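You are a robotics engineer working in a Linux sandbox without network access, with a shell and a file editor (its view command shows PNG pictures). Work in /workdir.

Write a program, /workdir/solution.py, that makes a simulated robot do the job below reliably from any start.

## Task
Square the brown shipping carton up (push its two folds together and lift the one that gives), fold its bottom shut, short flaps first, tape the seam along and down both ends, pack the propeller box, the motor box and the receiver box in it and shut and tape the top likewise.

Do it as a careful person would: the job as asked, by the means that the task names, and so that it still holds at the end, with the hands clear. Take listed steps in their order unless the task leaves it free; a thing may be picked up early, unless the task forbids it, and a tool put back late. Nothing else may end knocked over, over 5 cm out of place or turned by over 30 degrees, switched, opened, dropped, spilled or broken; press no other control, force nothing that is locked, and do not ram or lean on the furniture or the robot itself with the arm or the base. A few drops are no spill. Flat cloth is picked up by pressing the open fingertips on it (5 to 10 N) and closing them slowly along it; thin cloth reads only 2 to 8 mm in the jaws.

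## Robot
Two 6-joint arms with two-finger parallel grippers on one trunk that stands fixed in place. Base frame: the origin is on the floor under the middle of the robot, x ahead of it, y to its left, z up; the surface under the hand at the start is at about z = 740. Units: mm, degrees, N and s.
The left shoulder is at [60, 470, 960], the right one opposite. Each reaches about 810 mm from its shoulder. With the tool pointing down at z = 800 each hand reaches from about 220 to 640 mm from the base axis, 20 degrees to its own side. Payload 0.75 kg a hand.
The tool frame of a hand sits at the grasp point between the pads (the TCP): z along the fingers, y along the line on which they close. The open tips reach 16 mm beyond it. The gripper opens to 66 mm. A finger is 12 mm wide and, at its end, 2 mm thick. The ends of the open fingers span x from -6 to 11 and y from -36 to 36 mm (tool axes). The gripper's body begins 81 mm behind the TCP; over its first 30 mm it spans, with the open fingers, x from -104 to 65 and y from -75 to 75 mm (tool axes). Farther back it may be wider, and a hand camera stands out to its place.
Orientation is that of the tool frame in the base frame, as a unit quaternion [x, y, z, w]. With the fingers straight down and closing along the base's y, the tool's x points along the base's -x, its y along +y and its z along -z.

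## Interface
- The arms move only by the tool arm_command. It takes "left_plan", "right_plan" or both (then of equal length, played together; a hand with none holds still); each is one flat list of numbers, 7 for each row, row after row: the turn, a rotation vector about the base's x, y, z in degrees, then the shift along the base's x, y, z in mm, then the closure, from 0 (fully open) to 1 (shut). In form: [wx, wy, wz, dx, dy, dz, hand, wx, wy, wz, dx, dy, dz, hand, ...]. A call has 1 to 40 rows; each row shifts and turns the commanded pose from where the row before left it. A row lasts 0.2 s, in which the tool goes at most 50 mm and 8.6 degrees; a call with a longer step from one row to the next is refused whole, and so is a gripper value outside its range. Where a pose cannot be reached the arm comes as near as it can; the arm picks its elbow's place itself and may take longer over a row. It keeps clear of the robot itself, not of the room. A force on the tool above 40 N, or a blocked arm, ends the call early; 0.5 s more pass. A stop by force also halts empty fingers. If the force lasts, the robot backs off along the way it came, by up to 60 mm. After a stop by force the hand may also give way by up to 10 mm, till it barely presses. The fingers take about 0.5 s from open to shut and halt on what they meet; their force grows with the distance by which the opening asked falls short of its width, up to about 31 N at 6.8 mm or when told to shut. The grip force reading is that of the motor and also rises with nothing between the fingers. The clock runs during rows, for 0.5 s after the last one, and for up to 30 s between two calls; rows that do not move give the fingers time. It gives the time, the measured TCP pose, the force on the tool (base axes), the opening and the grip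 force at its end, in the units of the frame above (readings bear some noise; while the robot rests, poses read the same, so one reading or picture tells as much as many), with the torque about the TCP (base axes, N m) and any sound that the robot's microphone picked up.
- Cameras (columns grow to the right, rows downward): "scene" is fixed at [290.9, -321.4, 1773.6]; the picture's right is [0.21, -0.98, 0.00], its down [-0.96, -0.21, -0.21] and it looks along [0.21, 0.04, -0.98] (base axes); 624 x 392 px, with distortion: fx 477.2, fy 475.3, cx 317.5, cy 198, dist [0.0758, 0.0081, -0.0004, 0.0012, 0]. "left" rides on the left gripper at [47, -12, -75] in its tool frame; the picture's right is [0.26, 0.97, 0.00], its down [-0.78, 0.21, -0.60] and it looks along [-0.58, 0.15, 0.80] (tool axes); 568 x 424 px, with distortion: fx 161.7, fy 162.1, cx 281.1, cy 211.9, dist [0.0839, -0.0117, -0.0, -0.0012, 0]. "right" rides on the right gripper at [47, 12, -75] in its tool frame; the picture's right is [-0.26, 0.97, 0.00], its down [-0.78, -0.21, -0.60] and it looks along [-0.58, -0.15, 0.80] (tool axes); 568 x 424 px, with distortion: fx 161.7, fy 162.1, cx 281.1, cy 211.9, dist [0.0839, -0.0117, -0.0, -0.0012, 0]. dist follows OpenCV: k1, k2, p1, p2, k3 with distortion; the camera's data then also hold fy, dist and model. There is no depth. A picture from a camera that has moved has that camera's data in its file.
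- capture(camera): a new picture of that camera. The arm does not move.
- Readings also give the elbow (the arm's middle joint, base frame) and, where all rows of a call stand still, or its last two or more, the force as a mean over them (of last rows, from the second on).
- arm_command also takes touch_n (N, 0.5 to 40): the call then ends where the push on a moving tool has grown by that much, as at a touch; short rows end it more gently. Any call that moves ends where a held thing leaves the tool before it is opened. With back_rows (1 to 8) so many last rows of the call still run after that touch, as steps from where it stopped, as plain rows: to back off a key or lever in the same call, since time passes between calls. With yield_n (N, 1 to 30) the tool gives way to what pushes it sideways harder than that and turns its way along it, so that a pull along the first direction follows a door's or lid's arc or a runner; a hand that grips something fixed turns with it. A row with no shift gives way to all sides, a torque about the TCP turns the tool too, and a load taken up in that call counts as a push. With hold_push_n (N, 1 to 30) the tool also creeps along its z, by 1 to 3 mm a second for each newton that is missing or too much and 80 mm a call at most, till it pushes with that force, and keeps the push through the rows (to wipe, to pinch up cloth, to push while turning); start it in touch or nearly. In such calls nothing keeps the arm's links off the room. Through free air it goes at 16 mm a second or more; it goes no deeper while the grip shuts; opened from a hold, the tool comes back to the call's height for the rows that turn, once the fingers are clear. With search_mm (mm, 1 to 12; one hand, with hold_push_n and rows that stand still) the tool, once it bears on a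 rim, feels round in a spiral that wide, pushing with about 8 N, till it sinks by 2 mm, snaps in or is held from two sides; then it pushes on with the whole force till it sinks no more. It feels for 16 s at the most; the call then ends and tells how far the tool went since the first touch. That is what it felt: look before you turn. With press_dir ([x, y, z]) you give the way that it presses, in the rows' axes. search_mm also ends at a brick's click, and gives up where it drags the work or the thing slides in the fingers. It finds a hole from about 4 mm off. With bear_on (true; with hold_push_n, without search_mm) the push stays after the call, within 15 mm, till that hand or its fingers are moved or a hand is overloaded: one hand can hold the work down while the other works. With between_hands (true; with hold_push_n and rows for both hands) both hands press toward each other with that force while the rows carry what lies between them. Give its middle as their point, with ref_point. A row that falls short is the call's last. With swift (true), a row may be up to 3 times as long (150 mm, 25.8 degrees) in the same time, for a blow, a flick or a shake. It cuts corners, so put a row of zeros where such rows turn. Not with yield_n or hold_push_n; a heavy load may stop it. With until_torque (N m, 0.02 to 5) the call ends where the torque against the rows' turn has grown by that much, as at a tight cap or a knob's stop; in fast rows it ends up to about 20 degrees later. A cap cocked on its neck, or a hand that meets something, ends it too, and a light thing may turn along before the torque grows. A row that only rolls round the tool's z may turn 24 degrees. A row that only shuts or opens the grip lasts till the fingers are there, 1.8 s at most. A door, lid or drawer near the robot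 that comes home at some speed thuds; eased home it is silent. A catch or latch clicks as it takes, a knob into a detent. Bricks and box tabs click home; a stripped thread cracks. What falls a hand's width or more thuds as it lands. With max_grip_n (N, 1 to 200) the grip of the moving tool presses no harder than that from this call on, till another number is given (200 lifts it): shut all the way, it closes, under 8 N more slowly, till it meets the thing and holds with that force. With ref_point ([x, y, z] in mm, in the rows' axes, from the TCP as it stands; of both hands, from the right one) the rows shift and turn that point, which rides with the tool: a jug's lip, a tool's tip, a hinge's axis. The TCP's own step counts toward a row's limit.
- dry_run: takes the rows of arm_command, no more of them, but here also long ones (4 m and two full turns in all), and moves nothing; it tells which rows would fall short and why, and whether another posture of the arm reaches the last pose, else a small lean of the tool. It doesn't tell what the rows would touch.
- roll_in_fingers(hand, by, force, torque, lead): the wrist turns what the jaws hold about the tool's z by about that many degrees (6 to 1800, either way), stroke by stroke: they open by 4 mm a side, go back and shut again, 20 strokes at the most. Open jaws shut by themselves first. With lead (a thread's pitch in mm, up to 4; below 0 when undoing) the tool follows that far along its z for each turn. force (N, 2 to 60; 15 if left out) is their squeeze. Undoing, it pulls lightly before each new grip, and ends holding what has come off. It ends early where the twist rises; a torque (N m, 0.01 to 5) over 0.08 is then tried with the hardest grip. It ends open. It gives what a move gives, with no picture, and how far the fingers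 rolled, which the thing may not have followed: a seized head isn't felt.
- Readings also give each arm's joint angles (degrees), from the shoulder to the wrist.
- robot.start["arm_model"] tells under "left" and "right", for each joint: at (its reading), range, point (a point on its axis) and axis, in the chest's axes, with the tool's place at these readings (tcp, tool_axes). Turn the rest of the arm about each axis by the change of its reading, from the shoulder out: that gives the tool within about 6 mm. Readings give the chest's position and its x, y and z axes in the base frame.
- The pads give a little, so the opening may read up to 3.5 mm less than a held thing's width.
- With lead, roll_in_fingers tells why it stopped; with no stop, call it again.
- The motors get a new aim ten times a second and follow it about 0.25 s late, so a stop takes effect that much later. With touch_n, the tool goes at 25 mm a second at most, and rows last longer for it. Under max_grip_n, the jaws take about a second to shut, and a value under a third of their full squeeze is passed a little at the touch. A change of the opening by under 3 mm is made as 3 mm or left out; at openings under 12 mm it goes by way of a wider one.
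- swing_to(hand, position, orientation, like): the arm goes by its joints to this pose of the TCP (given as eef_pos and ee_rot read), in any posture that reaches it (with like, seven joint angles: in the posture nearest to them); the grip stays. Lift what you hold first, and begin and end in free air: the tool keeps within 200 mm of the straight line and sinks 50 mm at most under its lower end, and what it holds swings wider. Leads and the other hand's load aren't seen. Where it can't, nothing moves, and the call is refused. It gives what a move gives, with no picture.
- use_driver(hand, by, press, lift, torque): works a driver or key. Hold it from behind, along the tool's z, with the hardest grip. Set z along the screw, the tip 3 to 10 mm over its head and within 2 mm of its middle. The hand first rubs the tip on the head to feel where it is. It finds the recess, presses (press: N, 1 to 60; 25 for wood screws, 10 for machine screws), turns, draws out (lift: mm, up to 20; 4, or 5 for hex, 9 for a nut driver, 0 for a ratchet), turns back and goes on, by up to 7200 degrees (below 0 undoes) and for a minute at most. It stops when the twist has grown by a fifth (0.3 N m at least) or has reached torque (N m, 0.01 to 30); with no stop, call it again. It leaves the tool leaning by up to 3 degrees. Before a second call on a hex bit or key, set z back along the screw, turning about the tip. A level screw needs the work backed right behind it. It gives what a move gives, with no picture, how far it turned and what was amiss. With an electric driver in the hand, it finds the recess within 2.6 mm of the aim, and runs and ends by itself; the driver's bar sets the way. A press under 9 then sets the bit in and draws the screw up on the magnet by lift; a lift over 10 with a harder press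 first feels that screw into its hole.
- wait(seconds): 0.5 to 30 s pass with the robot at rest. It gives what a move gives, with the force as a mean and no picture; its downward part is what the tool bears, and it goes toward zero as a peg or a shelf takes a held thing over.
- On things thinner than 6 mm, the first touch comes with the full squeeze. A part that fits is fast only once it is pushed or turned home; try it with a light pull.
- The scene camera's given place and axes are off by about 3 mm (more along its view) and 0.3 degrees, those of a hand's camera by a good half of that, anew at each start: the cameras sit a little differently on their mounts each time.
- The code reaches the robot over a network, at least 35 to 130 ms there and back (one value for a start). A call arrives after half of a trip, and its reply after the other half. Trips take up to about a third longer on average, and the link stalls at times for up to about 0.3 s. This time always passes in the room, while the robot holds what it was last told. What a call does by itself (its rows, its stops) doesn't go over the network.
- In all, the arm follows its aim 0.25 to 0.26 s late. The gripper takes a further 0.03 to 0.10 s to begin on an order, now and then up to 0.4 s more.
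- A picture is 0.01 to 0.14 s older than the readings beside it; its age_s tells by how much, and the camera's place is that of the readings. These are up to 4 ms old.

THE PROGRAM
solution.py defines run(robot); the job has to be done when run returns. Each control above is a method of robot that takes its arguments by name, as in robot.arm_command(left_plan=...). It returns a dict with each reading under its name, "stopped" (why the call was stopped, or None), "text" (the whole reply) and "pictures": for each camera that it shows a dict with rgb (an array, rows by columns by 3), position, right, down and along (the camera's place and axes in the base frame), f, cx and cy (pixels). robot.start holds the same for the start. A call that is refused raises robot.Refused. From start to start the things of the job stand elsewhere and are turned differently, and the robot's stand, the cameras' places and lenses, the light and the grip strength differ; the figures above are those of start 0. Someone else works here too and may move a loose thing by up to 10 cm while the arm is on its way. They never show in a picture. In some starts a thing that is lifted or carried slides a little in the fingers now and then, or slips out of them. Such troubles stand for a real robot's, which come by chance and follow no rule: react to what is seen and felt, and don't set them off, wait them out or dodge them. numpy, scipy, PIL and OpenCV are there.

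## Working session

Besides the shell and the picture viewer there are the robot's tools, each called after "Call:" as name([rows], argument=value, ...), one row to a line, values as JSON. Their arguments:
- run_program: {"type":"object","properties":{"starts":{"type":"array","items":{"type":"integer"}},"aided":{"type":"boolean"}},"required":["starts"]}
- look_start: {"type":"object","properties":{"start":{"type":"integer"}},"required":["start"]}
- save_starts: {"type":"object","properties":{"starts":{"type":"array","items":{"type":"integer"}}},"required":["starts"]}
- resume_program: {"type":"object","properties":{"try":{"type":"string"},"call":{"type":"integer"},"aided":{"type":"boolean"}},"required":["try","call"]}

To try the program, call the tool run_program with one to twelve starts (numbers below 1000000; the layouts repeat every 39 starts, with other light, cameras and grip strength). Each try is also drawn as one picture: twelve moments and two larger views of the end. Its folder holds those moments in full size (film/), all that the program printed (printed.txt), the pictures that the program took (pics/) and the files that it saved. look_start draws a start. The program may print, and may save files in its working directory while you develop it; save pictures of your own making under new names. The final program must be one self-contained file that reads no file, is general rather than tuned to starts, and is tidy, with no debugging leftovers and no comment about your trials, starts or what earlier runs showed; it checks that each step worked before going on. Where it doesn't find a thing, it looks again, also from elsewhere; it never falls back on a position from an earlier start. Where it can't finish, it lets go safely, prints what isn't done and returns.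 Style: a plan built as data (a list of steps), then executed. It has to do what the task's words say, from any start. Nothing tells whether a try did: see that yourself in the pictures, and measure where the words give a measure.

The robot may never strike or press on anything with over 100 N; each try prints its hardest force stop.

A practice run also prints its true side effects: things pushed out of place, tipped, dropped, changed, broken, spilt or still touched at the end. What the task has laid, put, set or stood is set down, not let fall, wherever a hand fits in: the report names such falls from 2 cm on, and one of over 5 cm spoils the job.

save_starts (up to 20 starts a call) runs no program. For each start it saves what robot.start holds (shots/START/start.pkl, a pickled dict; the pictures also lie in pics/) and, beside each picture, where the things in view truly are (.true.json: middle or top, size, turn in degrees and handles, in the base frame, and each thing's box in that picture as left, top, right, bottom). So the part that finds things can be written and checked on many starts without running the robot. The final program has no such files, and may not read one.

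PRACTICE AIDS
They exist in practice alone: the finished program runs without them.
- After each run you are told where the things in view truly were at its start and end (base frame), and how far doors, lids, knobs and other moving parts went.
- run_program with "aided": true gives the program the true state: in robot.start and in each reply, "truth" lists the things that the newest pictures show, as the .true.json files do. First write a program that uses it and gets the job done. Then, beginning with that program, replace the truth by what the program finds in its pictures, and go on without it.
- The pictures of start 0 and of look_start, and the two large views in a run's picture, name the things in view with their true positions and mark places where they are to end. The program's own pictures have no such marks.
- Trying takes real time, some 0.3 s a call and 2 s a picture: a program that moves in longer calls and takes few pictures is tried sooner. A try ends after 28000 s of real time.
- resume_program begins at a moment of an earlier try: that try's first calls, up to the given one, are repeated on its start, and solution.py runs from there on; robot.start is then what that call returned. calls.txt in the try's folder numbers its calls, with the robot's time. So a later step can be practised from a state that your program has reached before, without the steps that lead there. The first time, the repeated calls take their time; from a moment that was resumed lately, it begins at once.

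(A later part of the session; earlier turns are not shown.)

```bash
cd /workdir; python3 -c "
import json,pickle
import numpy as np
names=set()
for s in range(39):
    T={}
    for c in ['scene','left','right']:
        for t in json.load(open(f'shots/{s}/pics/000_{c}.true.json'))['things']:
            T[t['name']]=t
    names|=set(T)
    d=pickle.load(open(f'shots/{s}/start.pkl','rb'))
    c=T.get('brown shipping carton',dict(centre=0,size=0,yaw=0))
    f=lambda n:(T[n]['centre'][:2],T[n]['yaw']) if n in T else None
    g=lambda n:(T[n]['centre'],T[n]['axis'],T[n]['now']) if n in T else None
    print(s,c['centre'],c['size'],c['yaw'],g('brown shipping carton left wall'),'|',f('propeller box'),f('motor box'),f('receiver box'),'| cam',d['pictures']['scene']['position'],d['pictures']['scene']['f'],d['pictures']['scene']['rgb'].shape[:2], d['chest position'], d['arm_model']['left']['point'][1])
print(names)
"
```

```text
0 [500.0, -244.0, 742.0] [240.0, 101.0, 4.0] -83.0 ([495.0, -210.0, 749.0], [-0.99, -0.13, 0.0], 2.0) | ([535.0, 101.0], -159.0) ([435.0, -39.0], 26.0) ([573.0, -38.0], 43.0) | cam [ 290.9 -321.4 1773.6] 477.2 (392, 624) [0.0, -0.0, 960.0] [60.0, 470.0, 0.0]
1 0 0 0 ([380.0, -133.0, 749.0], [-0.98, 0.18, 0.0], 2.0) | ([562.0, 2.0], 134.0) ([302.0, 178.0], 98.0) ([421.0, 115.0], -75.0) | cam [ 239.   127.  1727.7] 374.8 (392, 624) [0.1, -0.1, 960.0] [60.0, 470.0, 0.0]
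2 [258.0, -121.0, 742.0] [240.0, 101.0, 4.0] -90.0 ([258.0, -86.0, 749.0], [-1.0, 0.0, 0.0], 2.0) | ([397.0, 203.0], -120.0) ([384.0, 37.0], -34.0) ([506.0, 179.0], 78.0) | cam [ 237.   132.5 1736.6] 427.5 (392, 624) [0.2, -0.1, 960.1] [60.0, 470.0, 0.0]
3 [435.0, -105.0, 742.0] [240.0, 101.0, 4.0] -90.0 ([435.0, -70.0, 749.0], [-1.0, 0.0, 0.0], 2.0) | ([366.0, 231.0], 173.0) ([383.0, 107.0], 136.0) ([547.0, 195.0], 80.0) | cam [  -7.6 -160.4 2054.3] 519.0 (392, 624) [-0.2, 0.1, 959.8] [60.0, 470.0, 0.0]
4 [358.0, -122.0, 742.0] [240.0, 101.0, 4.0] -87.0 ([357.0, -87.0, 749.0], [-1.0, -0.04, 0.0], 2.0) | ([416.0, 124.0], -74.0) ([606.0, 73.0], 113.0) ([527.0, 243.0], 96.0) | cam [ 229.7 -366.8 1708.6] 453.8 (392, 624) [0.1, -0.2, 960.0] [60.0, 470.0, 0.0]
5 [362.0, -232.0, 742.0] [240.0, 101.0, 4.0] -94.0 ([364.0, -197.0, 749.0], [-1.0, 0.07, 0.0], 2.0) | ([382.0, 4.0], -169.0) ([323.0, 141.0], 172.0) ([560.0, 62.0], -45.0) | cam [  33.4 -216.8 1728.5] 519.0 (392, 624) [-0.0, 0.1, 960.0] [60.0, 470.0, 0.0]
6 0 0 0 ([513.0, -120.0, 749.0], [-0.84, 0.55, 0.0], 2.0) | ([485.0, 119.0], 67.0) ([343.0, 237.0], 54.0) ([508.0, 262.0], -89.0) | cam [  88.1   10.5 2100.7] 519.0 (392, 624) [-0.0, 0.0, 960.1] [60.0, 470.0, 0.0]
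7 [358.0, -87.0, 742.0] [240.0, 101.0, 4.0] -90.0 ([358.0, -52.0, 749.0], [-1.0, -0.01, 0.0], 2.0) | ([438.0, 136.0], -81.0) ([307.0, 244.0], -111.0) ([588.0, 163.0], 159.0) | cam [ -34.7  133.2 2039.1] 519.0 (392, 624) [0.2, -0.0, 959.8] [60.0, 470.0, 0.0]
8 [373.0, -100.0, 742.0] [240.0, 101.0, 4.0] -83.0 ([368.0, -65.0, 749.0], [-0.99, -0.12, 0.0], 2.0) | ([433.0, 250.0], 83.0) ([303.0, 112.0], -103.0) ([563.0, 161.0], 32.0) | cam [ 151.1 -193.7 1763.4] 416.2 (392, 624) [-0.1, -0.1, 959.8] [60.0, 470.0, 0.0]
9 [385.0, -105.0, 742.0] [240.0, 101.0, 4.0] -90.0 ([385.0, -70.0, 749.0], [-1.0, 0.0, 0.0], 2.0) | ([475.0, 112.0], -89.0) ([356.0, 182.0], 141.0) ([572.0, 143.0], 165.0) | cam [ 233.3  -83.3 1765.9] 415.8 (392, 624) [-0.0, 0.0, 960.0] [60.0, 470.0, 0.0]
10 [385.0, -105.0, 742.0] [240.0, 101.0, 4.0] -90.0 ([385.0, -70.0, 749.0], [-1.0, 0.0, 0.0], 2.0) | ([390.0, 145.0], -94.0) ([300.0, 200.0], 53.0) ([486.0, 185.0], -112.0) | cam [  38.6   14.3 1711.1] 464.1 (392, 624) [0.1, -0.0, 960.0] [60.0, 470.0, 0.0]
11 [385.0, -155.0, 742.0] [240.0, 101.0, 4.0] -90.0 ([385.0, -120.0, 749.0], [-1.0, 0.0, 0.0], 2.0) | ([352.0, 101.0], -176.0) ([560.0, 49.0], -13.0) ([532.0, 158.0], -23.0) | cam [ 224.6   63.9 1751.7] 419.9 (392, 624) [-0.2, -0.1, 960.0] [60.0, 470.0, 0.0]
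12 [294.0, -168.0, 742.0] [240.0, 101.0, 4.0] -80.0 ([287.0, -133.0, 749.0], [-0.98, -0.18, 0.0], 2.0) | ([337.0, 178.0], -175.0) ([315.0, 19.0], -15.0) ([489.0, 26.0], 166.0) | cam [  67.5 -254.3 1747.4] 430.7 (392, 624) [0.2, 0.1, 960.2] [60.0, 470.0, 0.0]
13 0 0 0 ([435.0, -120.0, 749.0], [-1.0, 0.0, 0.0], 2.0) | ([380.0, 19.0], 176.0) ([617.0, 86.0], -80.0) ([528.0, 121.0], 110.0) | cam [  78.    56.  2060.3] 519.0 (392, 624) [-0.2, 0.1, 959.8] [60.0, 470.0, 0.0]
14 0 0 0 ([418.0, -179.0, 749.0], [-0.96, 0.27, 0.0], 2.0) | ([340.0, 45.0], -94.0) ([250.0, 88.0], 174.0) ([457.0, 116.0], 125.0) | cam [ 163.7 -329.7 1752.6] 519.0 (392, 624) [-0.0, 0.0, 960.0] [60.0, 470.0, 0.0]
15 0 0 0 ([521.0, -196.0, 749.0], [-0.93, 0.36, 0.0], 2.0) | ([469.0, 169.0], -21.0) ([322.0, -17.0], 43.0) ([492.0, 5.0], -28.0) | cam [ 133.5  113.  2085.9] 519.0 (392, 624) [0.0, 0.0, 959.9] [60.0, 470.0, 0.0]
16 [445.0, -147.0, 742.0] [240.0, 101.0, 4.0] -95.0 ([448.0, -112.0, 749.0], [-1.0, 0.08, 0.0], 2.0) | ([420.0, 72.0], 91.0) ([560.0, 254.0], 120.0) ([617.0, 50.0], 80.0) | cam [ 326.2  -65.  1823.4] 395.4 (392, 624) [-0.1, -0.0, 960.1] [60.0, 470.0, 0.0]
17 [466.0, -110.0, 742.0] [240.0, 101.0, 4.0] -71.0 ([455.0, -77.0, 749.0], [-0.95, -0.32, 0.0], 2.0) | ([450.0, 97.0], 18.0) ([419.0, 249.0], -151.0) ([604.0, 183.0], -37.0) | cam [ 349.5  105.3 1752.3] 357.0 (392, 624) [-0.1, -0.1, 959.9] [60.0, 470.0, 0.0]
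18 [421.0, -167.0, 742.0] [240.0, 101.0, 4.0] -111.0 ([434.0, -134.0, 749.0], [-0.93, 0.36, 0.0], 2.0) | ([399.0, 107.0], 74.0) ([306.0, 102.0], 93.0) ([524.0, 64.0], -119.0) | cam [  84.9  -97.5 1701.3] 484.8 (392, 624) [-0.0, 0.1, 960.1] [60.0, 470.0, 0.0]
19 [388.0, -232.0, 742.0] [240.0, 101.0, 4.0] -64.0 ([372.0, -200.0, 749.0], [-0.9, -0.44, 0.0], 2.0) | ([390.0, 180.0], -94.0) ([323.0, -34.0], 45.0) ([631.0, 69.0], -146.0) | cam [ -39.9   53.9 2064.2] 519.0 (392, 624) [-0.0, -0.1, 960.0] [60.0, 470.0, 0.0]
20 [369.0, 26.0, 742.0] [240.0, 101.0, 4.0] -88.0 ([368.0, 62.0, 749.0], [-1.0, -0.04, 0.0], 2.0) | ([461.0, 244.0], 28.0) ([336.0, 242.0], 80.0) ([619.0, 235.0], -159.0) | cam [ -18.5 -108.7 2097.7] 519.0 (392, 624) [0.0, 0.1, 960.1] [60.0, 470.0, 0.0]
21 0 0 0 ([490.0, -150.0, 749.0], [-0.94, 0.35, 0.0], 2.0) | ([563.0, 48.0], -73.0) ([343.0, 32.0], 65.0) ([571.0, 180.0], -161.0) | cam [ 292.2   75.1 1752. ] 514.9 (392, 624) [0.0, 0.1, 960.0] [60.0, 470.0, 0.0]
22 [336.0, -79.0, 742.0] [240.0, 101.0, 4.0] -102.0 ([343.0, -45.0, 749.0], [-0.98, 0.2, 0.0], 2.0) | ([423.0, 168.0], 67.0) ([226.0, 160.0], -127.0) ([558.0, 172.0], -63.0) | cam [ -47.8 -347.7 2055.3] 519.0 (392, 624) [0.1, 0.0, 960.0] [60.0, 470.0, 0.0]
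23 [435.0, -155.0, 742.0] [240.0, 101.0, 4.0] -90.0 ([435.0, -120.0, 749.0], [-1.0, 0.0, 0.0], 2.0) | ([389.0, 32.0], -167.0) ([342.0, 157.0], 57.0) ([540.0, 30.0], -108.0) | cam [  79.3   52.6 2073.8] 519.0 (392, 624) [0.1, 0.1, 959.8] [60.0, 470.0, 0.0]
24 [400.0, -160.0, 742.0] [240.0, 101.0, 4.0] -94.0 ([402.0, -125.0, 749.0], [-1.0, 0.06, 0.0], 2.0) | ([335.0, 30.0], 0.0) ([320.0, 174.0], 79.0) ([479.0, 129.0], -58.0) | cam [ -31.5  -29.6 2069. ] 519.0 (392, 624) [0.0, 0.1, 960.0] [60.0, 470.0, 0.0]
25 [496.0, -22.0, 742.0] [240.0, 101.0, 4.0] -94.0 ([498.0, 13.0, 749.0], [-1.0, 0.07, 0.0], 2.0) | ([405.0, 236.0], -135.0) ([308.0, 76.0], -116.0) ([609.0, 184.0], -19.0) | cam [ 150.7  165.5 1704.9] 492.5 (392, 624) [-0.0, -0.0, 960.0] [60.0, 470.0, 0.0]
26 [459.0, -86.0, 742.0] [240.0, 101.0, 4.0] -75.0 ([450.0, -53.0, 749.0], [-0.97, -0.26, 0.0], 2.0) | ([460.0, 173.0], 167.0) ([307.0, 135.0], -66.0) ([650.0, 148.0], 3.0) | cam [ 233.6  -45.  1731.2] 442.6 (392, 624) [-0.1, -0.0, 960.1] [60.0, 470.0, 0.0]
27 0 0 0 ([473.0, -75.0, 749.0], [-0.91, 0.42, 0.0], 2.0) | ([384.0, 261.0], -29.0) ([317.0, 114.0], 51.0) ([652.0, 129.0], 80.0) | cam [ 311.4 -380.1 1721.4] 519.0 (392, 624) [-0.1, 0.1, 960.0] [60.0, 470.0, 0.0]
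28 [292.0, -133.0, 742.0] [240.0, 101.0, 4.0] -76.0 ([284.0, -99.0, 749.0], [-0.97, -0.24, 0.0], 2.0) | ([397.0, 110.0], -96.0) ([302.0, 191.0], 69.0) ([511.0, 20.0], 180.0) | cam [-150.3 -244.6 2047.3] 519.0 (392, 624) [-0.0, -0.1, 960.0] [60.0, 470.0, 0.0]
29 [435.0, -155.0, 742.0] [240.0, 101.0, 4.0] -90.0 ([435.0, -120.0, 749.0], [-1.0, 0.0, 0.0], 2.0) | ([376.0, 180.0], 4.0) ([456.0, 53.0], 74.0) ([642.0, 71.0], -21.0) | cam [ 211.6 -838.3 1352.6] 519.0 (392, 624) [-0.2, -0.1, 960.1] [60.0, 470.0, 0.0]
30 [434.0, -237.0, 742.0] [240.0, 101.0, 4.0] -124.0 ([453.0, -208.0, 749.0], [-0.83, 0.55, 0.0], 2.0) | ([404.0, 62.0], -57.0) ([296.0, 14.0], -94.0) ([587.0, 74.0], 39.0) | cam [ 271.4 -104.1 1748.2] 451.3 (392, 624) [0.2, -0.0, 960.0] [60.0, 470.0, 0.0]
31 [416.0, -46.0, 742.0] [240.0, 101.0, 4.0] -87.0 ([414.0, -11.0, 749.0], [-1.0, -0.05, 0.0], 2.0) | ([431.0, 207.0], -108.0) ([327.0, 258.0], 94.0) ([642.0, 177.0], 137.0) | cam [ 251.  -224.1 1772.2] 519.0 (392, 624) [0.1, -0.0, 960.1] [60.0, 470.0, 0.0]
32 0 0 0 ([531.0, -177.0, 749.0], [-1.0, 0.05, 0.0], 2.0) | ([370.0, -14.0], 135.0) ([412.0, 165.0], -30.0) ([542.0, 161.0], -66.0) | cam [ 117.  -765.3 1457.6] 519.0 (392, 624) [-0.2, 0.0, 959.8] [60.0, 470.0, 0.0]
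33 [388.0, -110.0, 742.0] [240.0, 101.0, 4.0] -74.0 ([378.0, -77.0, 749.0], [-0.96, -0.28, 0.0], 2.0) | ([333.0, 144.0], -135.0) ([518.0, 236.0], 153.0) ([558.0, 74.0], 175.0) | cam [  87.9   17.4 2095.4] 519.0 (392, 624) [0.0, -0.0, 959.8] [60.0, 470.0, 0.0]
34 0 0 0 ([456.0, -102.0, 749.0], [-0.99, 0.17, 0.0], 2.0) | ([536.0, 84.0], -4.0) ([310.0, 94.0], -62.0) ([563.0, 183.0], -37.0) | cam [ -35.9 -710.4 1867.2] 519.0 (392, 624) [0.1, -0.1, 960.0] [60.0, 470.0, 0.0]
35 [327.0, -186.0, 742.0] [240.0, 101.0, 4.0] -90.0 ([327.0, -151.0, 749.0], [-1.0, 0.0, 0.0], 2.0) | ([414.0, 185.0], 87.0) ([315.0, 72.0], 92.0) ([497.0, 21.0], 102.0) | cam [  17.8 -149.5 1738.2] 452.6 (392, 624) [-0.1, 0.0, 959.9] [60.0, 470.0, 0.0]
36 0 0 0 ([501.0, -141.0, 749.0], [-1.0, 0.09, 0.0], 2.0) | ([655.0, 156.0], -73.0) ([520.0, 51.0], 27.0) ([526.0, 170.0], 171.0) | cam [  86.1 -848.  1913.1] 519.0 (392, 624) [0.0, 0.0, 960.0] [60.0, 470.0, 0.0]
37 [412.0, -127.0, 742.0] [240.0, 101.0, 4.0] -75.0 ([403.0, -93.0, 749.0], [-0.96, -0.27, 0.0], 2.0) | ([481.0, 236.0], -87.0) ([380.0, 141.0], 101.0) ([542.0, 84.0], 57.0) | cam [5.0000e-01 1.4160e+02 2.0931e+03] 519.0 (392, 624) [-0.1, -0.0, 960.1] [60.0, 470.0, 0.0]
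38 0 0 0 ([504.0, -252.0, 749.0], [-0.93, 0.37, 0.0], 2.0) | ([473.0, -43.0], 79.0) ([351.0, 70.0], -85.0) ([576.0, -28.0], -62.0) | cam [ 114.9  104.6 1954.7] 478.2 (392, 624) [0.3, 0.1, 959.7] [60.0, 470.0, 0.0]
{'brown shipping carton', 'propeller box', 'brown shipping carton inside', 'motor box', 'brown shipping carton right top flap', 'brown shipping carton left top flap', 'brown shipping carton front top flap', 'brown shipping carton right bottom flap', 'brown shipping carton back wall', 'brown shipping carton back bottom flap', 'red tape gun', 'brown shipping carton left bottom flap', 'brown shipping carton front bottom flap', 'brown shipping carton back top flap', 'brown shipping carton right wall', 'leaflet', 'brown shipping carton left wall', 'receiver box'}
```

```bash
cd /workdir; python3 -c "
import json,pickle
import numpy as np
for s in range(39):
    T={}
    for c in ['scene','left','right']:
        for t in json.load(open(f'shots/{s}/pics/000_{c}.true.json'))['things']:
            T[t['name']]=t
    for n in ['red tape gun','leaflet']:
        if n in T: print(s,T[n])
    if s in (3,9,10):
        for t in T.values(): print('   ',t)
"; python3 -c "
import pickle, cv2, numpy as np
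for s in [4,5,14,21,27,29,32,31]:
    d=pickle.load(open(f'/workdir/shots/{s}/start.pkl','rb'))
    im=d['pictures']['scene']['rgb']
    cv2.imwrite(f'/workdir/v/s{s}.png',cv2.resize(im[:,:,::-1],None,fx=2.5,fy=2.5,interpolation=cv2.INTER_CUBIC))
"
```

```text
1 {'name': 'red tape gun', 'centre': [469.0, -577.0, 769.0], 'size': [307.0, 125.0, 58.0], 'yaw': -13.0, 'tilt': 0, 'foot_top_z': [740.0, 798.0], 'handles': [[374.0, -573.0, 769.0]], 'box': [44, 49, 199, 231]}
1 {'name': 'leaflet', 'centre': [768.0, -207.0, 873.0], 'size': [420.0, 193.0, 265.0], 'yaw': -92.0, 'tilt': 0, 'foot_top_z': [740.0, 1005.0], 'box': [266, 214, 461, 383]}
2 {'name': 'leaflet', 'centre': [692.0, -157.0, 873.0], 'size': [420.0, 193.0, 265.0], 'yaw': -99.0, 'tilt': 0, 'foot_top_z': [740.0, 1005.0], 'box': [243, 213, 452, 357]}
3 {'name': 'red tape gun', 'centre': [454.0, -546.0, 769.0], 'size': [307.0, 125.0, 58.0], 'yaw': 10.0, 'tilt': 0, 'foot_top_z': [740.0, 798.0], 'handles': [[365.0, -579.0, 769.0]], 'box': [28, 156, 186, 282]}
    {'name': 'brown shipping carton', 'centre': [435.0, -105.0, 742.0], 'size': [240.0, 101.0, 4.0], 'yaw': -90.0, 'tilt': 0, 'foot_top_z': [740.0, 743.0]}
    {'name': 'propeller box', 'centre': [366.0, 231.0, 757.0], 'size': [140.0, 45.0, 35.0], 'yaw': 173.0, 'tilt': 0, 'foot_top_z': [740.0, 775.0]}
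    {'name': 'brown shipping carton inside', 'top': [390.0, -105.0, 828.0], 'size': [228.0, 158.0], 'yaw': -90.0}
    {'name': 'motor box', 'centre': [383.0, 107.0, 760.0], 'size': [90.0, 48.0, 40.0], 'yaw': 136.0, 'tilt': 0, 'foot_top_z': [740.0, 780.0], 'box': [465, -11, 581, 100]}
    {'name': 'receiver box', 'centre': [547.0, 195.0, 755.0], 'size': [100.0, 55.0, 30.0], 'yaw': 80.0, 'tilt': 0, 'foot_top_z': [740.0, 770.0], 'box': [499, 130, 580, 164]}
    {'name': 'brown shipping carton back bottom flap', 'centre': [341.0, -275.0, 752.0], 'handles': [[307.0, -314.0, 752.0]], 'moves': 'turns', 'axis': [0.0, -1.0, 0.0], 'pivot': [384.0, -275.0, 752.0], 'now': 0.0, 'shut_open': [90.0, 0.0], 'box': [144, 50, 308, 171]}
    {'name': 'brown shipping carton back wall', 'centre': [435.0, -275.0, 752.0], 'moves': 'turns', 'axis': [-1.0, 0.0, 0.0], 'pivot': [435.0, -395.0, 750.0], 'now': 178.0, 'shut_open': [90.0, 0.0], 'box': [183, 125, 321, 207]}
    {'name': 'brown shipping carton front bottom flap', 'centre': [341.0, -105.0, 742.0], 'handles': [[306.0, -66.0, 742.0]], 'moves': 'turns', 'axis': [0.0, 1.0, 0.0], 'pivot': [384.0, -105.0, 742.0], 'now': 0.0, 'shut_open': [90.0, 0.0], 'box': [295, -8, 433, 128]}
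    {'name': 'brown shipping carton left bottom flap', 'centre': [345.0, -70.0, 749.0], 'handles': [[310.0, -97.0, 750.0]], 'moves': 'turns', 'axis': [0.0, -1.0, 0.03], 'pivot': [388.0, -70.0, 749.0], 'now': 0.0, 'shut_open': [90.0, 0.0], 'box': [299, -9, 449, 130]}
    {'name': 'brown shipping carton left wall', 'centre': [435.0, -70.0, 749.0], 'moves': 'turns', 'axis': [-1.0, 0.0, 0.0], 'pivot': [435.0, -155.0, 750.0], 'now': 2.0, 'shut_open': [90.0, 0.0], 'box': [310, 83, 433, 181]}
    {'name': 'brown shipping carton back top flap', 'centre': [529.0, -275.0, 752.0], 'handles': [[564.0, -275.0, 752.0]], 'moves': 'turns', 'axis': [0.0, 1.0, 0.0], 'pivot': [486.0, -275.0, 752.0], 'now': 0.0, 'shut_open': [90.0, 0.0], 'box': [227, 184, 325, 238]}
    {'name': 'brown shipping carton front top flap', 'centre': [529.0, -105.0, 742.0], 'handles': [[564.0, -105.0, 742.0]], 'moves': 'turns', 'axis': [0.0, -1.0, 0.0], 'pivot': [486.0, -105.0, 742.0], 'now': 0.0, 'shut_open': [90.0, 0.0], 'box': [319, 181, 327, 214]}
    {'name': 'brown shipping carton left top flap', 'centre': [525.0, -70.0, 749.0], 'handles': [[560.0, -70.0, 749.0]], 'moves': 'turns', 'axis': [0.0, 1.0, -0.03], 'pivot': [482.0, -70.0, 749.0], 'now': 0.0, 'shut_open': [90.0, 0.0], 'box': [321, 153, 417, 215]}
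    {'name': 'red tape gun', 'centre': [454.0, -546.0, 769.0], 'size': [307.0, 125.0, 58.0], 'yaw': 10.0, 'tilt': 0, 'foot_top_z': [740.0, 798.0], 'handles': [[365.0, -579.0, 769.0]], 'box': [28, 156, 186, 282]}
5 {'name': 'red tape gun', 'centre': [430.0, -654.0, 769.0], 'size': [307.0, 125.0, 58.0], 'yaw': -4.0, 'tilt': 0, 'foot_top_z': [740.0, 798.0], 'handles': [[335.0, -666.0, 769.0]], 'box': [74, 104, 207, 222]}
5 {'name': 'leaflet', 'centre': [635.0, -267.0, 873.0], 'size': [420.0, 193.0, 265.0], 'yaw': -91.0, 'tilt': 0, 'foot_top_z': [740.0, 1005.0], 'box': [258, 138, 500, 349]}
8 {'name': 'red tape gun', 'centre': [442.0, -481.0, 769.0], 'size': [307.0, 125.0, 58.0], 'yaw': -2.0, 'tilt': 0, 'foot_top_z': [740.0, 798.0], 'handles': [[348.0, -495.0, 769.0]], 'box': [65, 105, 200, 226]}
9 {'name': 'red tape gun', 'centre': [404.0, -546.0, 769.0], 'size': [307.0, 125.0, 58.0], 'yaw': 10.0, 'tilt': 0, 'foot_top_z': [740.0, 798.0], 'handles': [[315.0, -579.0, 769.0]], 'box': [-7, 126, 174, 278]}
9 {'name': 'leaflet', 'centre': [764.0, -190.0, 873.0], 'size': [420.0, 193.0, 265.0], 'yaw': -90.0, 'tilt': 0, 'foot_top_z': [740.0, 1005.0], 'box': [244, 241, 516, 435]}
    {'name': 'brown shipping carton', 'centre': [385.0, -105.0, 742.0], 'size': [240.0, 101.0, 4.0], 'yaw': -90.0, 'tilt': 0, 'foot_top_z': [740.0, 743.0]}
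    {'name': 'propeller box', 'centre': [475.0, 112.0, 757.0], 'size': [140.0, 45.0, 35.0], 'yaw': -89.0, 'tilt': 0, 'foot_top_z': [740.0, 775.0], 'box': [432, 113, 573, 158]}
    {'name': 'brown shipping carton inside', 'top': [340.0, -105.0, 828.0], 'size': [228.0, 158.0], 'yaw': -90.0}
    {'name': 'motor box', 'centre': [356.0, 182.0, 760.0], 'size': [90.0, 48.0, 40.0], 'yaw': 141.0, 'tilt': 0, 'foot_top_z': [740.0, 780.0], 'box': [529, 8, 581, 81]}
    {'name': 'receiver box', 'centre': [572.0, 143.0, 755.0], 'size': [100.0, 55.0, 30.0], 'yaw': 165.0, 'tilt': 0, 'foot_top_z': [740.0, 770.0]}
    {'name': 'brown shipping carton back wall', 'centre': [385.0, -275.0, 752.0], 'moves': 'turns', 'axis': [-1.0, 0.0, 0.0], 'pivot': [385.0, -395.0, 750.0], 'now': 178.0, 'shut_open': [90.0, 0.0], 'box': [174, 103, 322, 196]}
    {'name': 'brown shipping carton back bottom flap', 'centre': [291.0, -275.0, 752.0], 'handles': [[256.0, -314.0, 752.0]], 'moves': 'turns', 'axis': [0.0, -1.0, 0.0], 'pivot': [334.0, -275.0, 752.0], 'now': 0.0, 'shut_open': [90.0, 0.0], 'box': [132, 16, 312, 150]}
    {'name': 'brown shipping carton back top flap', 'centre': [479.0, -275.0, 752.0], 'handles': [[514.0, -275.0, 752.0]], 'moves': 'turns', 'axis': [0.0, 1.0, 0.0], 'pivot': [436.0, -275.0, 752.0], 'now': 0.0, 'shut_open': [90.0, 0.0], 'box': [229, 170, 325, 230]}
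    {'name': 'brown shipping carton front bottom flap', 'centre': [291.0, -105.0, 742.0], 'handles': [[256.0, -66.0, 742.0]], 'moves': 'turns', 'axis': [0.0, 1.0, 0.0], 'pivot': [334.0, -105.0, 742.0], 'now': 0.0, 'shut_open': [90.0, 0.0], 'box': [299, -4, 370, 107]}
    {'name': 'brown shipping carton left wall', 'centre': [385.0, -70.0, 749.0], 'moves': 'turns', 'axis': [-1.0, 0.0, 0.0], 'pivot': [385.0, -155.0, 750.0], 'now': 2.0, 'shut_open': [90.0, 0.0], 'box': [313, 63, 438, 168]}
    {'name': 'brown shipping carton left bottom flap', 'centre': [295.0, -70.0, 749.0], 'handles': [[260.0, -97.0, 750.0]], 'moves': 'turns', 'axis': [0.0, -1.0, 0.03], 'pivot': [338.0, -70.0, 749.0], 'now': 0.0, 'shut_open': [90.0, 0.0], 'box': [304, -9, 450, 109]}
    {'name': 'brown shipping carton front top flap', 'centre': [479.0, -105.0, 742.0], 'handles': [[514.0, -105.0, 742.0]], 'moves': 'turns', 'axis': [0.0, -1.0, 0.0], 'pivot': [436.0, -105.0, 742.0], 'now': 0.0, 'shut_open': [90.0, 0.0], 'box': [320, 168, 327, 204]}
    {'name': 'brown shipping carton left top flap', 'centre': [475.0, -70.0, 749.0], 'handles': [[510.0, -70.0, 749.0]], 'moves': 'turns', 'axis': [0.0, 1.0, -0.03], 'pivot': [432.0, -70.0, 749.0], 'now': 0.0, 'shut_open': [90.0, 0.0], 'box': [322, 138, 420, 205]}
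    {'name': 'red tape gun', 'centre': [404.0, -546.0, 769.0], 'size': [307.0, 125.0, 58.0], 'yaw': 10.0, 'tilt': 0, 'foot_top_z': [740.0, 798.0], 'handles': [[315.0, -579.0, 769.0]], 'box': [-7, 126, 174, 278]}
    {'name': 'leaflet', 'centre': [764.0, -190.0, 873.0], 'size': [420.0, 193.0, 265.0], 'yaw': -90.0, 'tilt': 0, 'foot_top_z': [740.0, 1005.0], 'box': [244, 241, 516, 435]}
    {'name': 'brown shipping carton', 'centre': [385.0, -105.0, 742.0], 'size': [240.0, 101.0, 4.0], 'yaw': -90.0, 'tilt': 0, 'foot_top_z': [740.0, 743.0]}
    {'name': 'propeller box', 'centre': [390.0, 145.0, 757.0], 'size': [140.0, 45.0, 35.0], 'yaw': -94.0, 'tilt': 0, 'foot_top_z': [740.0, 775.0], 'box': [393, 66, 530, 136]}
    {'name': 'brown shipping carton inside', 'top': [340.0, -105.0, 828.0], 'size': [228.0, 158.0], 'yaw': -90.0}
    {'name': 'motor box', 'centre': [300.0, 200.0, 760.0], 'size': [90.0, 48.0, 40.0], 'yaw': 53.0, 'tilt': 0, 'foot_top_z': [740.0, 780.0], 'box': [465, -11, 582, 45]}
    {'name': 'receiver box', 'centre': [486.0, 185.0, 755.0], 'size': [100.0, 55.0, 30.0], 'yaw': -112.0, 'tilt': 0, 'foot_top_z': [740.0, 770.0], 'box': [422, 133, 512, 165]}
    {'name': 'brown shipping carton left bottom flap', 'centre': [295.0, -70.0, 749.0], 'handles': [[260.0, -97.0, 750.0]], 'moves': 'turns', 'axis': [0.0, -1.0, 0.03], 'pivot': [338.0, -70.0, 749.0], 'now': 0.0, 'shut_open': [90.0, 0.0], 'box': [243, 26, 361, 139]}
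    {'name': 'brown shipping carton front bottom flap', 'centre': [291.0, -105.0, 742.0], 'handles': [[256.0, -66.0, 742.0]], 'moves': 'turns', 'axis': [0.0, 1.0, 0.0], 'pivot': [334.0, -105.0, 742.0], 'now': 0.0, 'shut_open': [90.0, 0.0], 'box': [239, 22, 356, 138]}
    {'name': 'brown shipping carton left wall', 'centre': [385.0, -70.0, 749.0], 'moves': 'turns', 'axis': [-1.0, 0.0, 0.0], 'pivot': [385.0, -155.0, 750.0], 'now': 2.0, 'shut_open': [90.0, 0.0], 'box': [265, 101, 363, 184]}
    {'name': 'brown shipping carton back bottom flap', 'centre': [291.0, -275.0, 752.0], 'handles': [[256.0, -314.0, 752.0]], 'moves': 'turns', 'axis': [0.0, -1.0, 0.0], 'pivot': [334.0, -275.0, 752.0], 'now': 0.0, 'shut_open': [90.0, 0.0], 'box': [109, 71, 263, 178]}
    {'name': 'brown shipping carton back wall', 'centre': [385.0, -275.0, 752.0], 'moves': 'turns', 'axis': [-1.0, 0.0, 0.0], 'pivot': [385.0, -395.0, 750.0], 'now': 178.0, 'shut_open': [90.0, 0.0], 'box': [151, 134, 282, 210]}
    {'name': 'brown shipping carton left top flap', 'centre': [475.0, -70.0, 749.0], 'handles': [[510.0, -70.0, 749.0]], 'moves': 'turns', 'axis': [0.0, 1.0, -0.03], 'pivot': [432.0, -70.0, 749.0], 'now': 0.0, 'shut_open': [90.0, 0.0], 'box': [283, 158, 360, 214]}
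    {'name': 'brown shipping carton front top flap', 'centre': [479.0, -105.0, 742.0], 'handles': [[514.0, -105.0, 742.0]], 'moves': 'turns', 'axis': [0.0, -1.0, 0.0], 'pivot': [436.0, -105.0, 742.0], 'now': 0.0, 'shut_open': [90.0, 0.0], 'box': [280, 184, 293, 214]}
    {'name': 'brown shipping carton back top flap', 'centre': [479.0, -275.0, 752.0], 'handles': [[514.0, -275.0, 752.0]], 'moves': 'turns', 'axis': [0.0, 1.0, 0.0], 'pivot': [436.0, -275.0, 752.0], 'now': 0.0, 'shut_open': [90.0, 0.0], 'box': [201, 186, 291, 235]}
12 {'name': 'red tape gun', 'centre': [448.0, -584.0, 769.0], 'size': [307.0, 125.0, 58.0], 'yaw': -2.0, 'tilt': 0, 'foot_top_z': [740.0, 798.0], 'handles': [[354.0, -598.0, 769.0]], 'box': [30, 59, 202, 218]}
12 {'name': 'leaflet', 'centre': [688.0, -273.0, 873.0], 'size': [420.0, 193.0, 265.0], 'yaw': -94.0, 'tilt': 0, 'foot_top_z': [740.0, 1005.0], 'box': [225, 192, 498, 393]}
14 {'name': 'red tape gun', 'centre': [354.0, -646.0, 769.0], 'size': [307.0, 125.0, 58.0], 'yaw': 10.0, 'tilt': 0, 'foot_top_z': [740.0, 798.0], 'handles': [[265.0, -679.0, 769.0]], 'box': [-22, -8, 157, 198]}
14 {'name': 'leaflet', 'centre': [714.0, -290.0, 873.0], 'size': [420.0, 193.0, 265.0], 'yaw': -90.0, 'tilt': 0, 'foot_top_z': [740.0, 1005.0], 'box': [233, 185, 486, 372]}
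19 {'name': 'leaflet', 'centre': [742.0, -264.0, 873.0], 'size': [420.0, 193.0, 265.0], 'yaw': -86.0, 'tilt': 0, 'foot_top_z': [740.0, 1005.0], 'box': [256, 197, 427, 344]}
20 {'name': 'leaflet', 'centre': [751.0, -116.0, 873.0], 'size': [420.0, 193.0, 265.0], 'yaw': -73.0, 'tilt': 0, 'foot_top_z': [740.0, 1005.0], 'box': [214, 221, 417, 403]}
21 {'name': 'red tape gun', 'centre': [442.0, -565.0, 769.0], 'size': [307.0, 125.0, 58.0], 'yaw': 8.0, 'tilt': 0, 'foot_top_z': [740.0, 798.0], 'handles': [[352.0, -595.0, 769.0]], 'box': [74, 143, 199, 256]}
22 {'name': 'red tape gun', 'centre': [475.0, -531.0, 769.0], 'size': [307.0, 125.0, 58.0], 'yaw': -15.0, 'tilt': 0, 'foot_top_z': [740.0, 798.0], 'handles': [[380.0, -525.0, 769.0]], 'box': [214, 85, 285, 248]}
23 {'name': 'red tape gun', 'centre': [454.0, -596.0, 769.0], 'size': [307.0, 125.0, 58.0], 'yaw': 10.0, 'tilt': 0, 'foot_top_z': [740.0, 798.0], 'handles': [[365.0, -629.0, 769.0]], 'box': [6, 161, 162, 288]}
34 {'name': 'red tape gun', 'centre': [557.0, -583.0, 769.0], 'size': [307.0, 125.0, 58.0], 'yaw': 34.0, 'tilt': 0, 'foot_top_z': [740.0, 798.0], 'handles': [[489.0, -649.0, 769.0]], 'box': [83, 184, 203, 247]}
34 {'name': 'leaflet', 'centre': [756.0, -202.0, 873.0], 'size': [420.0, 193.0, 265.0], 'yaw': -95.0, 'tilt': 0, 'foot_top_z': [740.0, 1005.0], 'box': [248, 206, 440, 363]}
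35 {'name': 'leaflet', 'centre': [710.0, -172.0, 873.0], 'size': [420.0, 193.0, 265.0], 'yaw': -89.0, 'tilt': 0, 'foot_top_z': [740.0, 1005.0], 'box': [256, 204, 444, 359]}
```

View /workdir/v/m3.png

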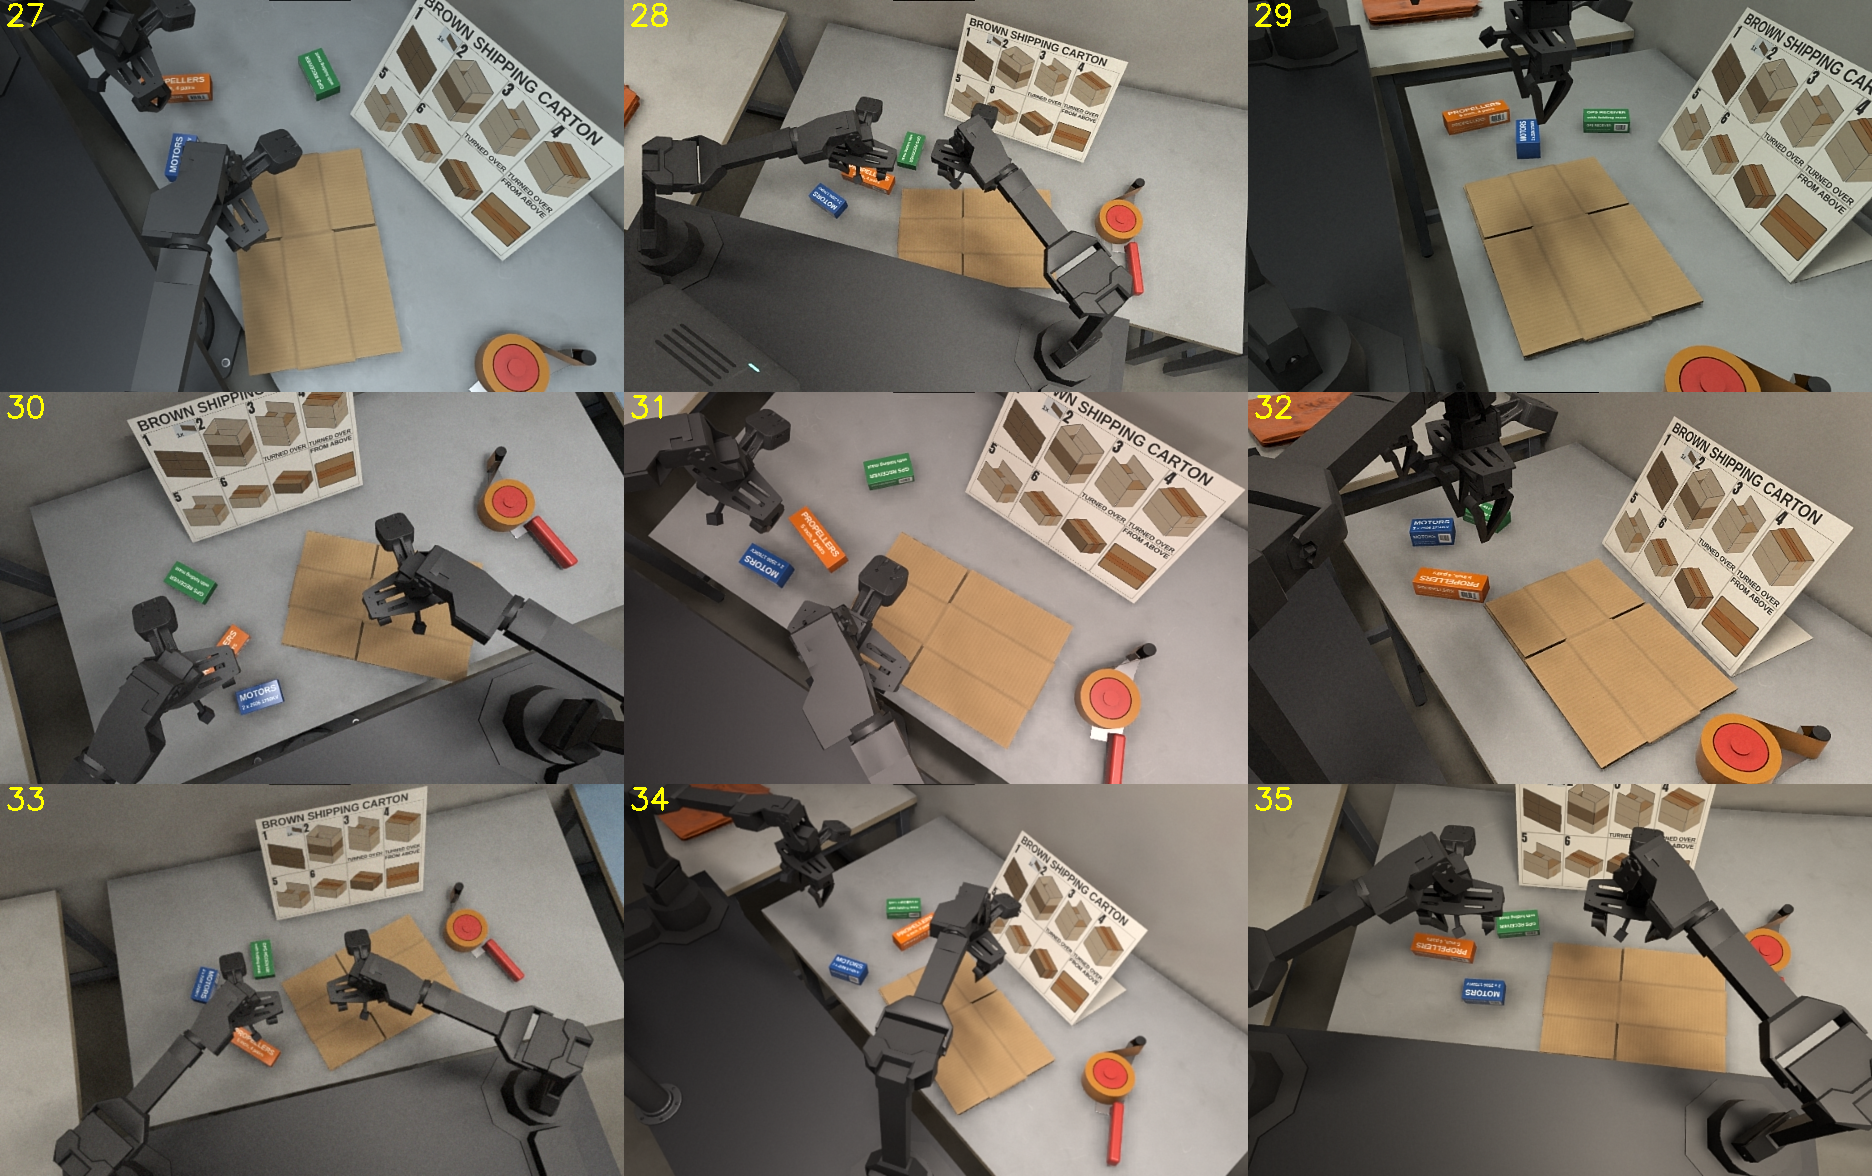

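```bash
cd /workdir; cat > solution.py <<'EOF'
import os, sys, time
import numpy as np
from scipy.spatial.transform import Rotation as Rot

def run(robot):
    print(os.getcwd(), os.listdir('.'), os.path.exists('/workdir/shots'), __file__)
    print([a for a in dir(robot) if not a.startswith('_')])
    s = robot.start
    print(s.keys())
    t=time.time()
    r = robot.arm_command(right_plan=[0,0,0, 10,-40,-10, 0]*6)
    print(time.time()-t, r.keys(), r['text'])
    t=time.time()
    r = robot.arm_command(right_plan=[0,0,0, 0,0,0, 0]*2)
    print(time.time()-t, r['text'])
    t=time.time()
    r = robot.arm_command(right_plan=[0,0,0, 0,0,-20, 0]*5)
    print(time.time()-t, r['text'])
    t=time.time()
    r = robot.capture(camera='right')
    print(time.time()-t, r['text'], r['pictures'].keys())
    r = robot.capture(camera='scene')
    r = robot.dry_run(right_plan=[0,0,0, 500,0,0, 0])
    print(r)
    r = robot.dry_run(right_plan=[0,0,0, -250,0,-100, 0])
    print(r)
EOF
```

```text
(no output)
```

Call:
run_program(starts=[3], aided=true)

```text
start 3: the program ran to its end; ended at 5 s after 7 calls; force stops 0; side effects: none; picture: runs/003_start3/film.png
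truly, at the start (base frame, mm): brown shipping carton middle [435.0, -105.0, 742.0], turned -90.0 degrees; propeller box middle [366.0, 231.0, 757.0], turned 173.0 degrees; brown shipping carton inside top [390.0, -105.0, 828.0], turned -90.0 degrees; motor box middle [383.0, 107.0, 760.0], turned 136.0 degrees; receiver box middle [547.0, 195.0, 755.0], turned 80.0 degrees; brown shipping carton back bottom flap middle [341.0, -275.0, 752.0], turned to 0.0 degrees (shut 90.0, open 0.0); brown shipping carton back wall middle [435.0, -275.0, 752.0], turned to 178.0 degrees (shut 90.0, open 0.0); brown shipping carton front bottom flap middle [341.0, -105.0, 742.0], turned to 0.0 degrees (shut 90.0, open 0.0); brown shipping carton left bottom flap middle [345.0, -70.0, 749.0], turned to 0.0 degrees (shut 90.0, open 0.0); brown shipping carton left wall middle [435.0, -70.0, 749.0], turned to 2.0 degrees (shut 90.0, open 0.0); brown shipping carton back top flap middle [529.0, -275.0, 752.0], turned to 0.0 degrees (shut 90.0, open 0.0); brown shipping carton front top flap middle [529.0, -105.0, 742.0], turned to 0.0 degrees (shut 90.0, open 0.0); brown shipping carton left top flap middle [525.0, -70.0, 749.0], turned to 0.0 degrees (shut 90.0, open 0.0); red tape gun middle [454.0, -546.0, 769.0], turned 10.0 degrees
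truly, at the end (base frame, mm): brown shipping carton middle [435.0, -105.0, 742.0], turned -90.0 degrees; propeller box middle [366.0, 231.0, 757.0], turned 173.0 degrees; brown shipping carton inside top [390.0, -105.0, 828.0], turned -90.0 degrees; motor box middle [383.0, 107.0, 760.0], turned 136.0 degrees; receiver box middle [547.0, 195.0, 755.0], turned 80.0 degrees; red tape gun middle [454.0, -546.0, 769.0], turned 10.0 degrees; brown shipping carton right wall middle [435.0, -310.0, 745.0], turned to 2.0 degrees (shut 90.0, open 0.0); brown shipping carton right bottom flap middle [345.0, -310.0, 745.0], turned to -0.0 degrees (shut 90.0, open 0.0); brown shipping carton back wall middle [435.0, -275.0, 752.0], turned to 178.0 degrees (shut 90.0, open 0.0); brown shipping carton right top flap middle [525.0, -310.0, 745.0], turned to -0.0 degrees (shut 90.0, open 0.0); brown shipping carton back bottom flap middle [341.0, -275.0, 752.0], turned to 0.0 degrees (shut 90.0, open 0.0); brown shipping carton back top flap middle [529.0, -275.0, 752.0], turned to 0.0 degrees (shut 90.0, open 0.0); brown shipping carton left bottom flap middle [345.0, -70.0, 749.0], turned to 0.0 degrees (shut 90.0, open 0.0); brown shipping carton front bottom flap middle [341.0, -105.0, 742.0], turned to 0.0 degrees (shut 90.0, open 0.0); brown shipping carton front top flap middle [529.0, -105.0, 742.0], turned to 0.0 degrees (shut 90.0, open 0.0); brown shipping carton left wall middle [435.0, -70.0, 749.0], turned to 2.0 degrees (shut 90.0, open 0.0)
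truly, parts that move: brown shipping carton back bottom flap turns from 90 (shut) to 0 (open) degrees: 0 at the start, 0 to 0 on the way, 0 at the end; brown shipping carton back wall turns from 90 (shut) to 0 (open) degrees: 178 at the start, 178 to 178 on the way, 178 at the end; brown shipping carton front bottom flap turns from 90 (shut) to 0 (open) degrees: 0 at the start, 0 to 0 on the way, 0 at the end; brown shipping carton left bottom flap turns from 90 (shut) to 0 (open) degrees: 0 at the start, 0 to 0 on the way, 0 at the end; brown shipping carton left wall turns from 90 (shut) to 0 (open) degrees: 2 at the start, 2 to 2 on the way, 2 at the end; brown shipping carton back top flap turns from 90 (shut) to 0 (open) degrees: 0 at the start, 0 to 0 on the way, 0 at the end; brown shipping carton front top flap turns from 90 (shut) to 0 (open) degrees: 0 at the start, 0 to 0 on the way, 0 at the end; brown shipping carton left top flap turns from 90 (shut) to 0 (open) degrees: 0 at the start, 0 to 0 on the way, 0 at the end
], 'yaw': 80.0, 'tilt': 0, 'foot_top_z': [740.0, 770.0]}, {'name': 'red tape gun', 'centre': [454.0, -546.0, 769.0], 'size': [307.0, 125.0, 58.0], 'yaw': 10.0, 'tilt': 0, 'foot_top_z': [740.0, 798.0], 'handles': [[365.0, -579.0, 769.0]]}, {'name': 'brown shipping carton right wall', 'centre': [435.0, -310.0, 745.0], 'moves': 'turns', 'axis': [-1.0, 0.0, 0.0], 'pivot': [435.0, -225.0, 743.0], 'now': 2.0, 'shut_open': [90.0, 0.0]}, {'name': 'brown shipping carton right bottom flap', 'centre': [345.0, -310.0, 745.0], 'handles': [[310.0, -283.0, 744.0]], 'moves': 'turns', 'axis': [0.0, 1.0, -0.03], 'pivot': [388.0, -310.0, 745.0], 'now': -0.0, 'shut_open': [90.0, 0.0]}, {'name': 'brown shipping carton back wall', 'centre': [435.0, -275.0, 752.0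], 'moves': 'turns', 'axis': [-1.0, 0.0, 0.0], 'pivot': [435.0, -395.0, 750.0], 'now': 178.0, 'shut_open': [90.0, 0.0]}, {'name': 'brown shipping carton right top flap', 'centre': [525.0, -310.0, 745.0], 'handles': [[560.0, -310.0, 745.0]], 'moves': 'turns', 'axis': [0.0, -1.0, 0.03], 'pivot': [482.0, -310.0, 745.0], 'now': -0.0, 'shut_open': [90.0, 0.0]}, {'name': 'brown shipping carton back bottom flap', 'centre': [341.0, -275.0, 752.0], 'handles': [[307.0, -314.0, 752.0]], 'moves': 'turns', 'axis': [0.0, -1.0, 0.0], 'pivot': [384.0, -275.0, 752.0], 'now': 0.0, 'shut_open': [90.0, 0.0]}, {'name': 'brown shipping carton back top flap', 'centre': [529.0, -275.0, 752.0], 'handles': [[564.0, -275.0, 752.0]], 'moves': 'turns', 'axis': [0.0, 1.0, 0.0], 'pivot': [486.0, -275.0, 752.0], 'now': 0.0, 'shut_open': [90.0, 0.0]}, {'name': 'brown shipping carton left bottom flap', 'centre': [345.0, -70.0, 749.0], 'handles': [[310.0, -97.0, 750.0]], 'moves': 'turns', 'axis': [0.0, -1.0, 0.03], 'pivot': [388.0, -70.0, 749.0], 'now': 0.0, 'shut_open': [90.0, 0.0]}, {'name': 'brown shipping carton front bottom flap', 'centre': [341.0, -105.0, 742.0], 'handles': [[306.0, -66.0, 742.0]], 'moves': 'turns', 'axis': [0.0, 1.0, 0.0], 'pivot': [384.0, -105.0, 742.0], 'now': 0.0, 'shut_open': [90.0, 0.0]}, {'name': 'brown shipping carton front top flap', 'centre': [529.0, -105.0, 742.0], 'handles': [[564.0, -105.0, 742.0]], 'moves': 'turns', 'axis': [0.0, -1.0, 0.0], 'pivot': [486.0, -105.0, 742.0], 'now': 0.0, 'shut_open': [90.0, 0.0]}, {'name': 'brown shipping carton left wall', 'centre': [435.0, -70.0, 749.0], 'moves': 'turns', 'axis': [-1.0, 0.0, 0.0], 'pivot': [435.0, -155.0, 750.0], 'now': 2.0, 'shut_open': [90.0, 0.0]}], 'pictures': {}}
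```

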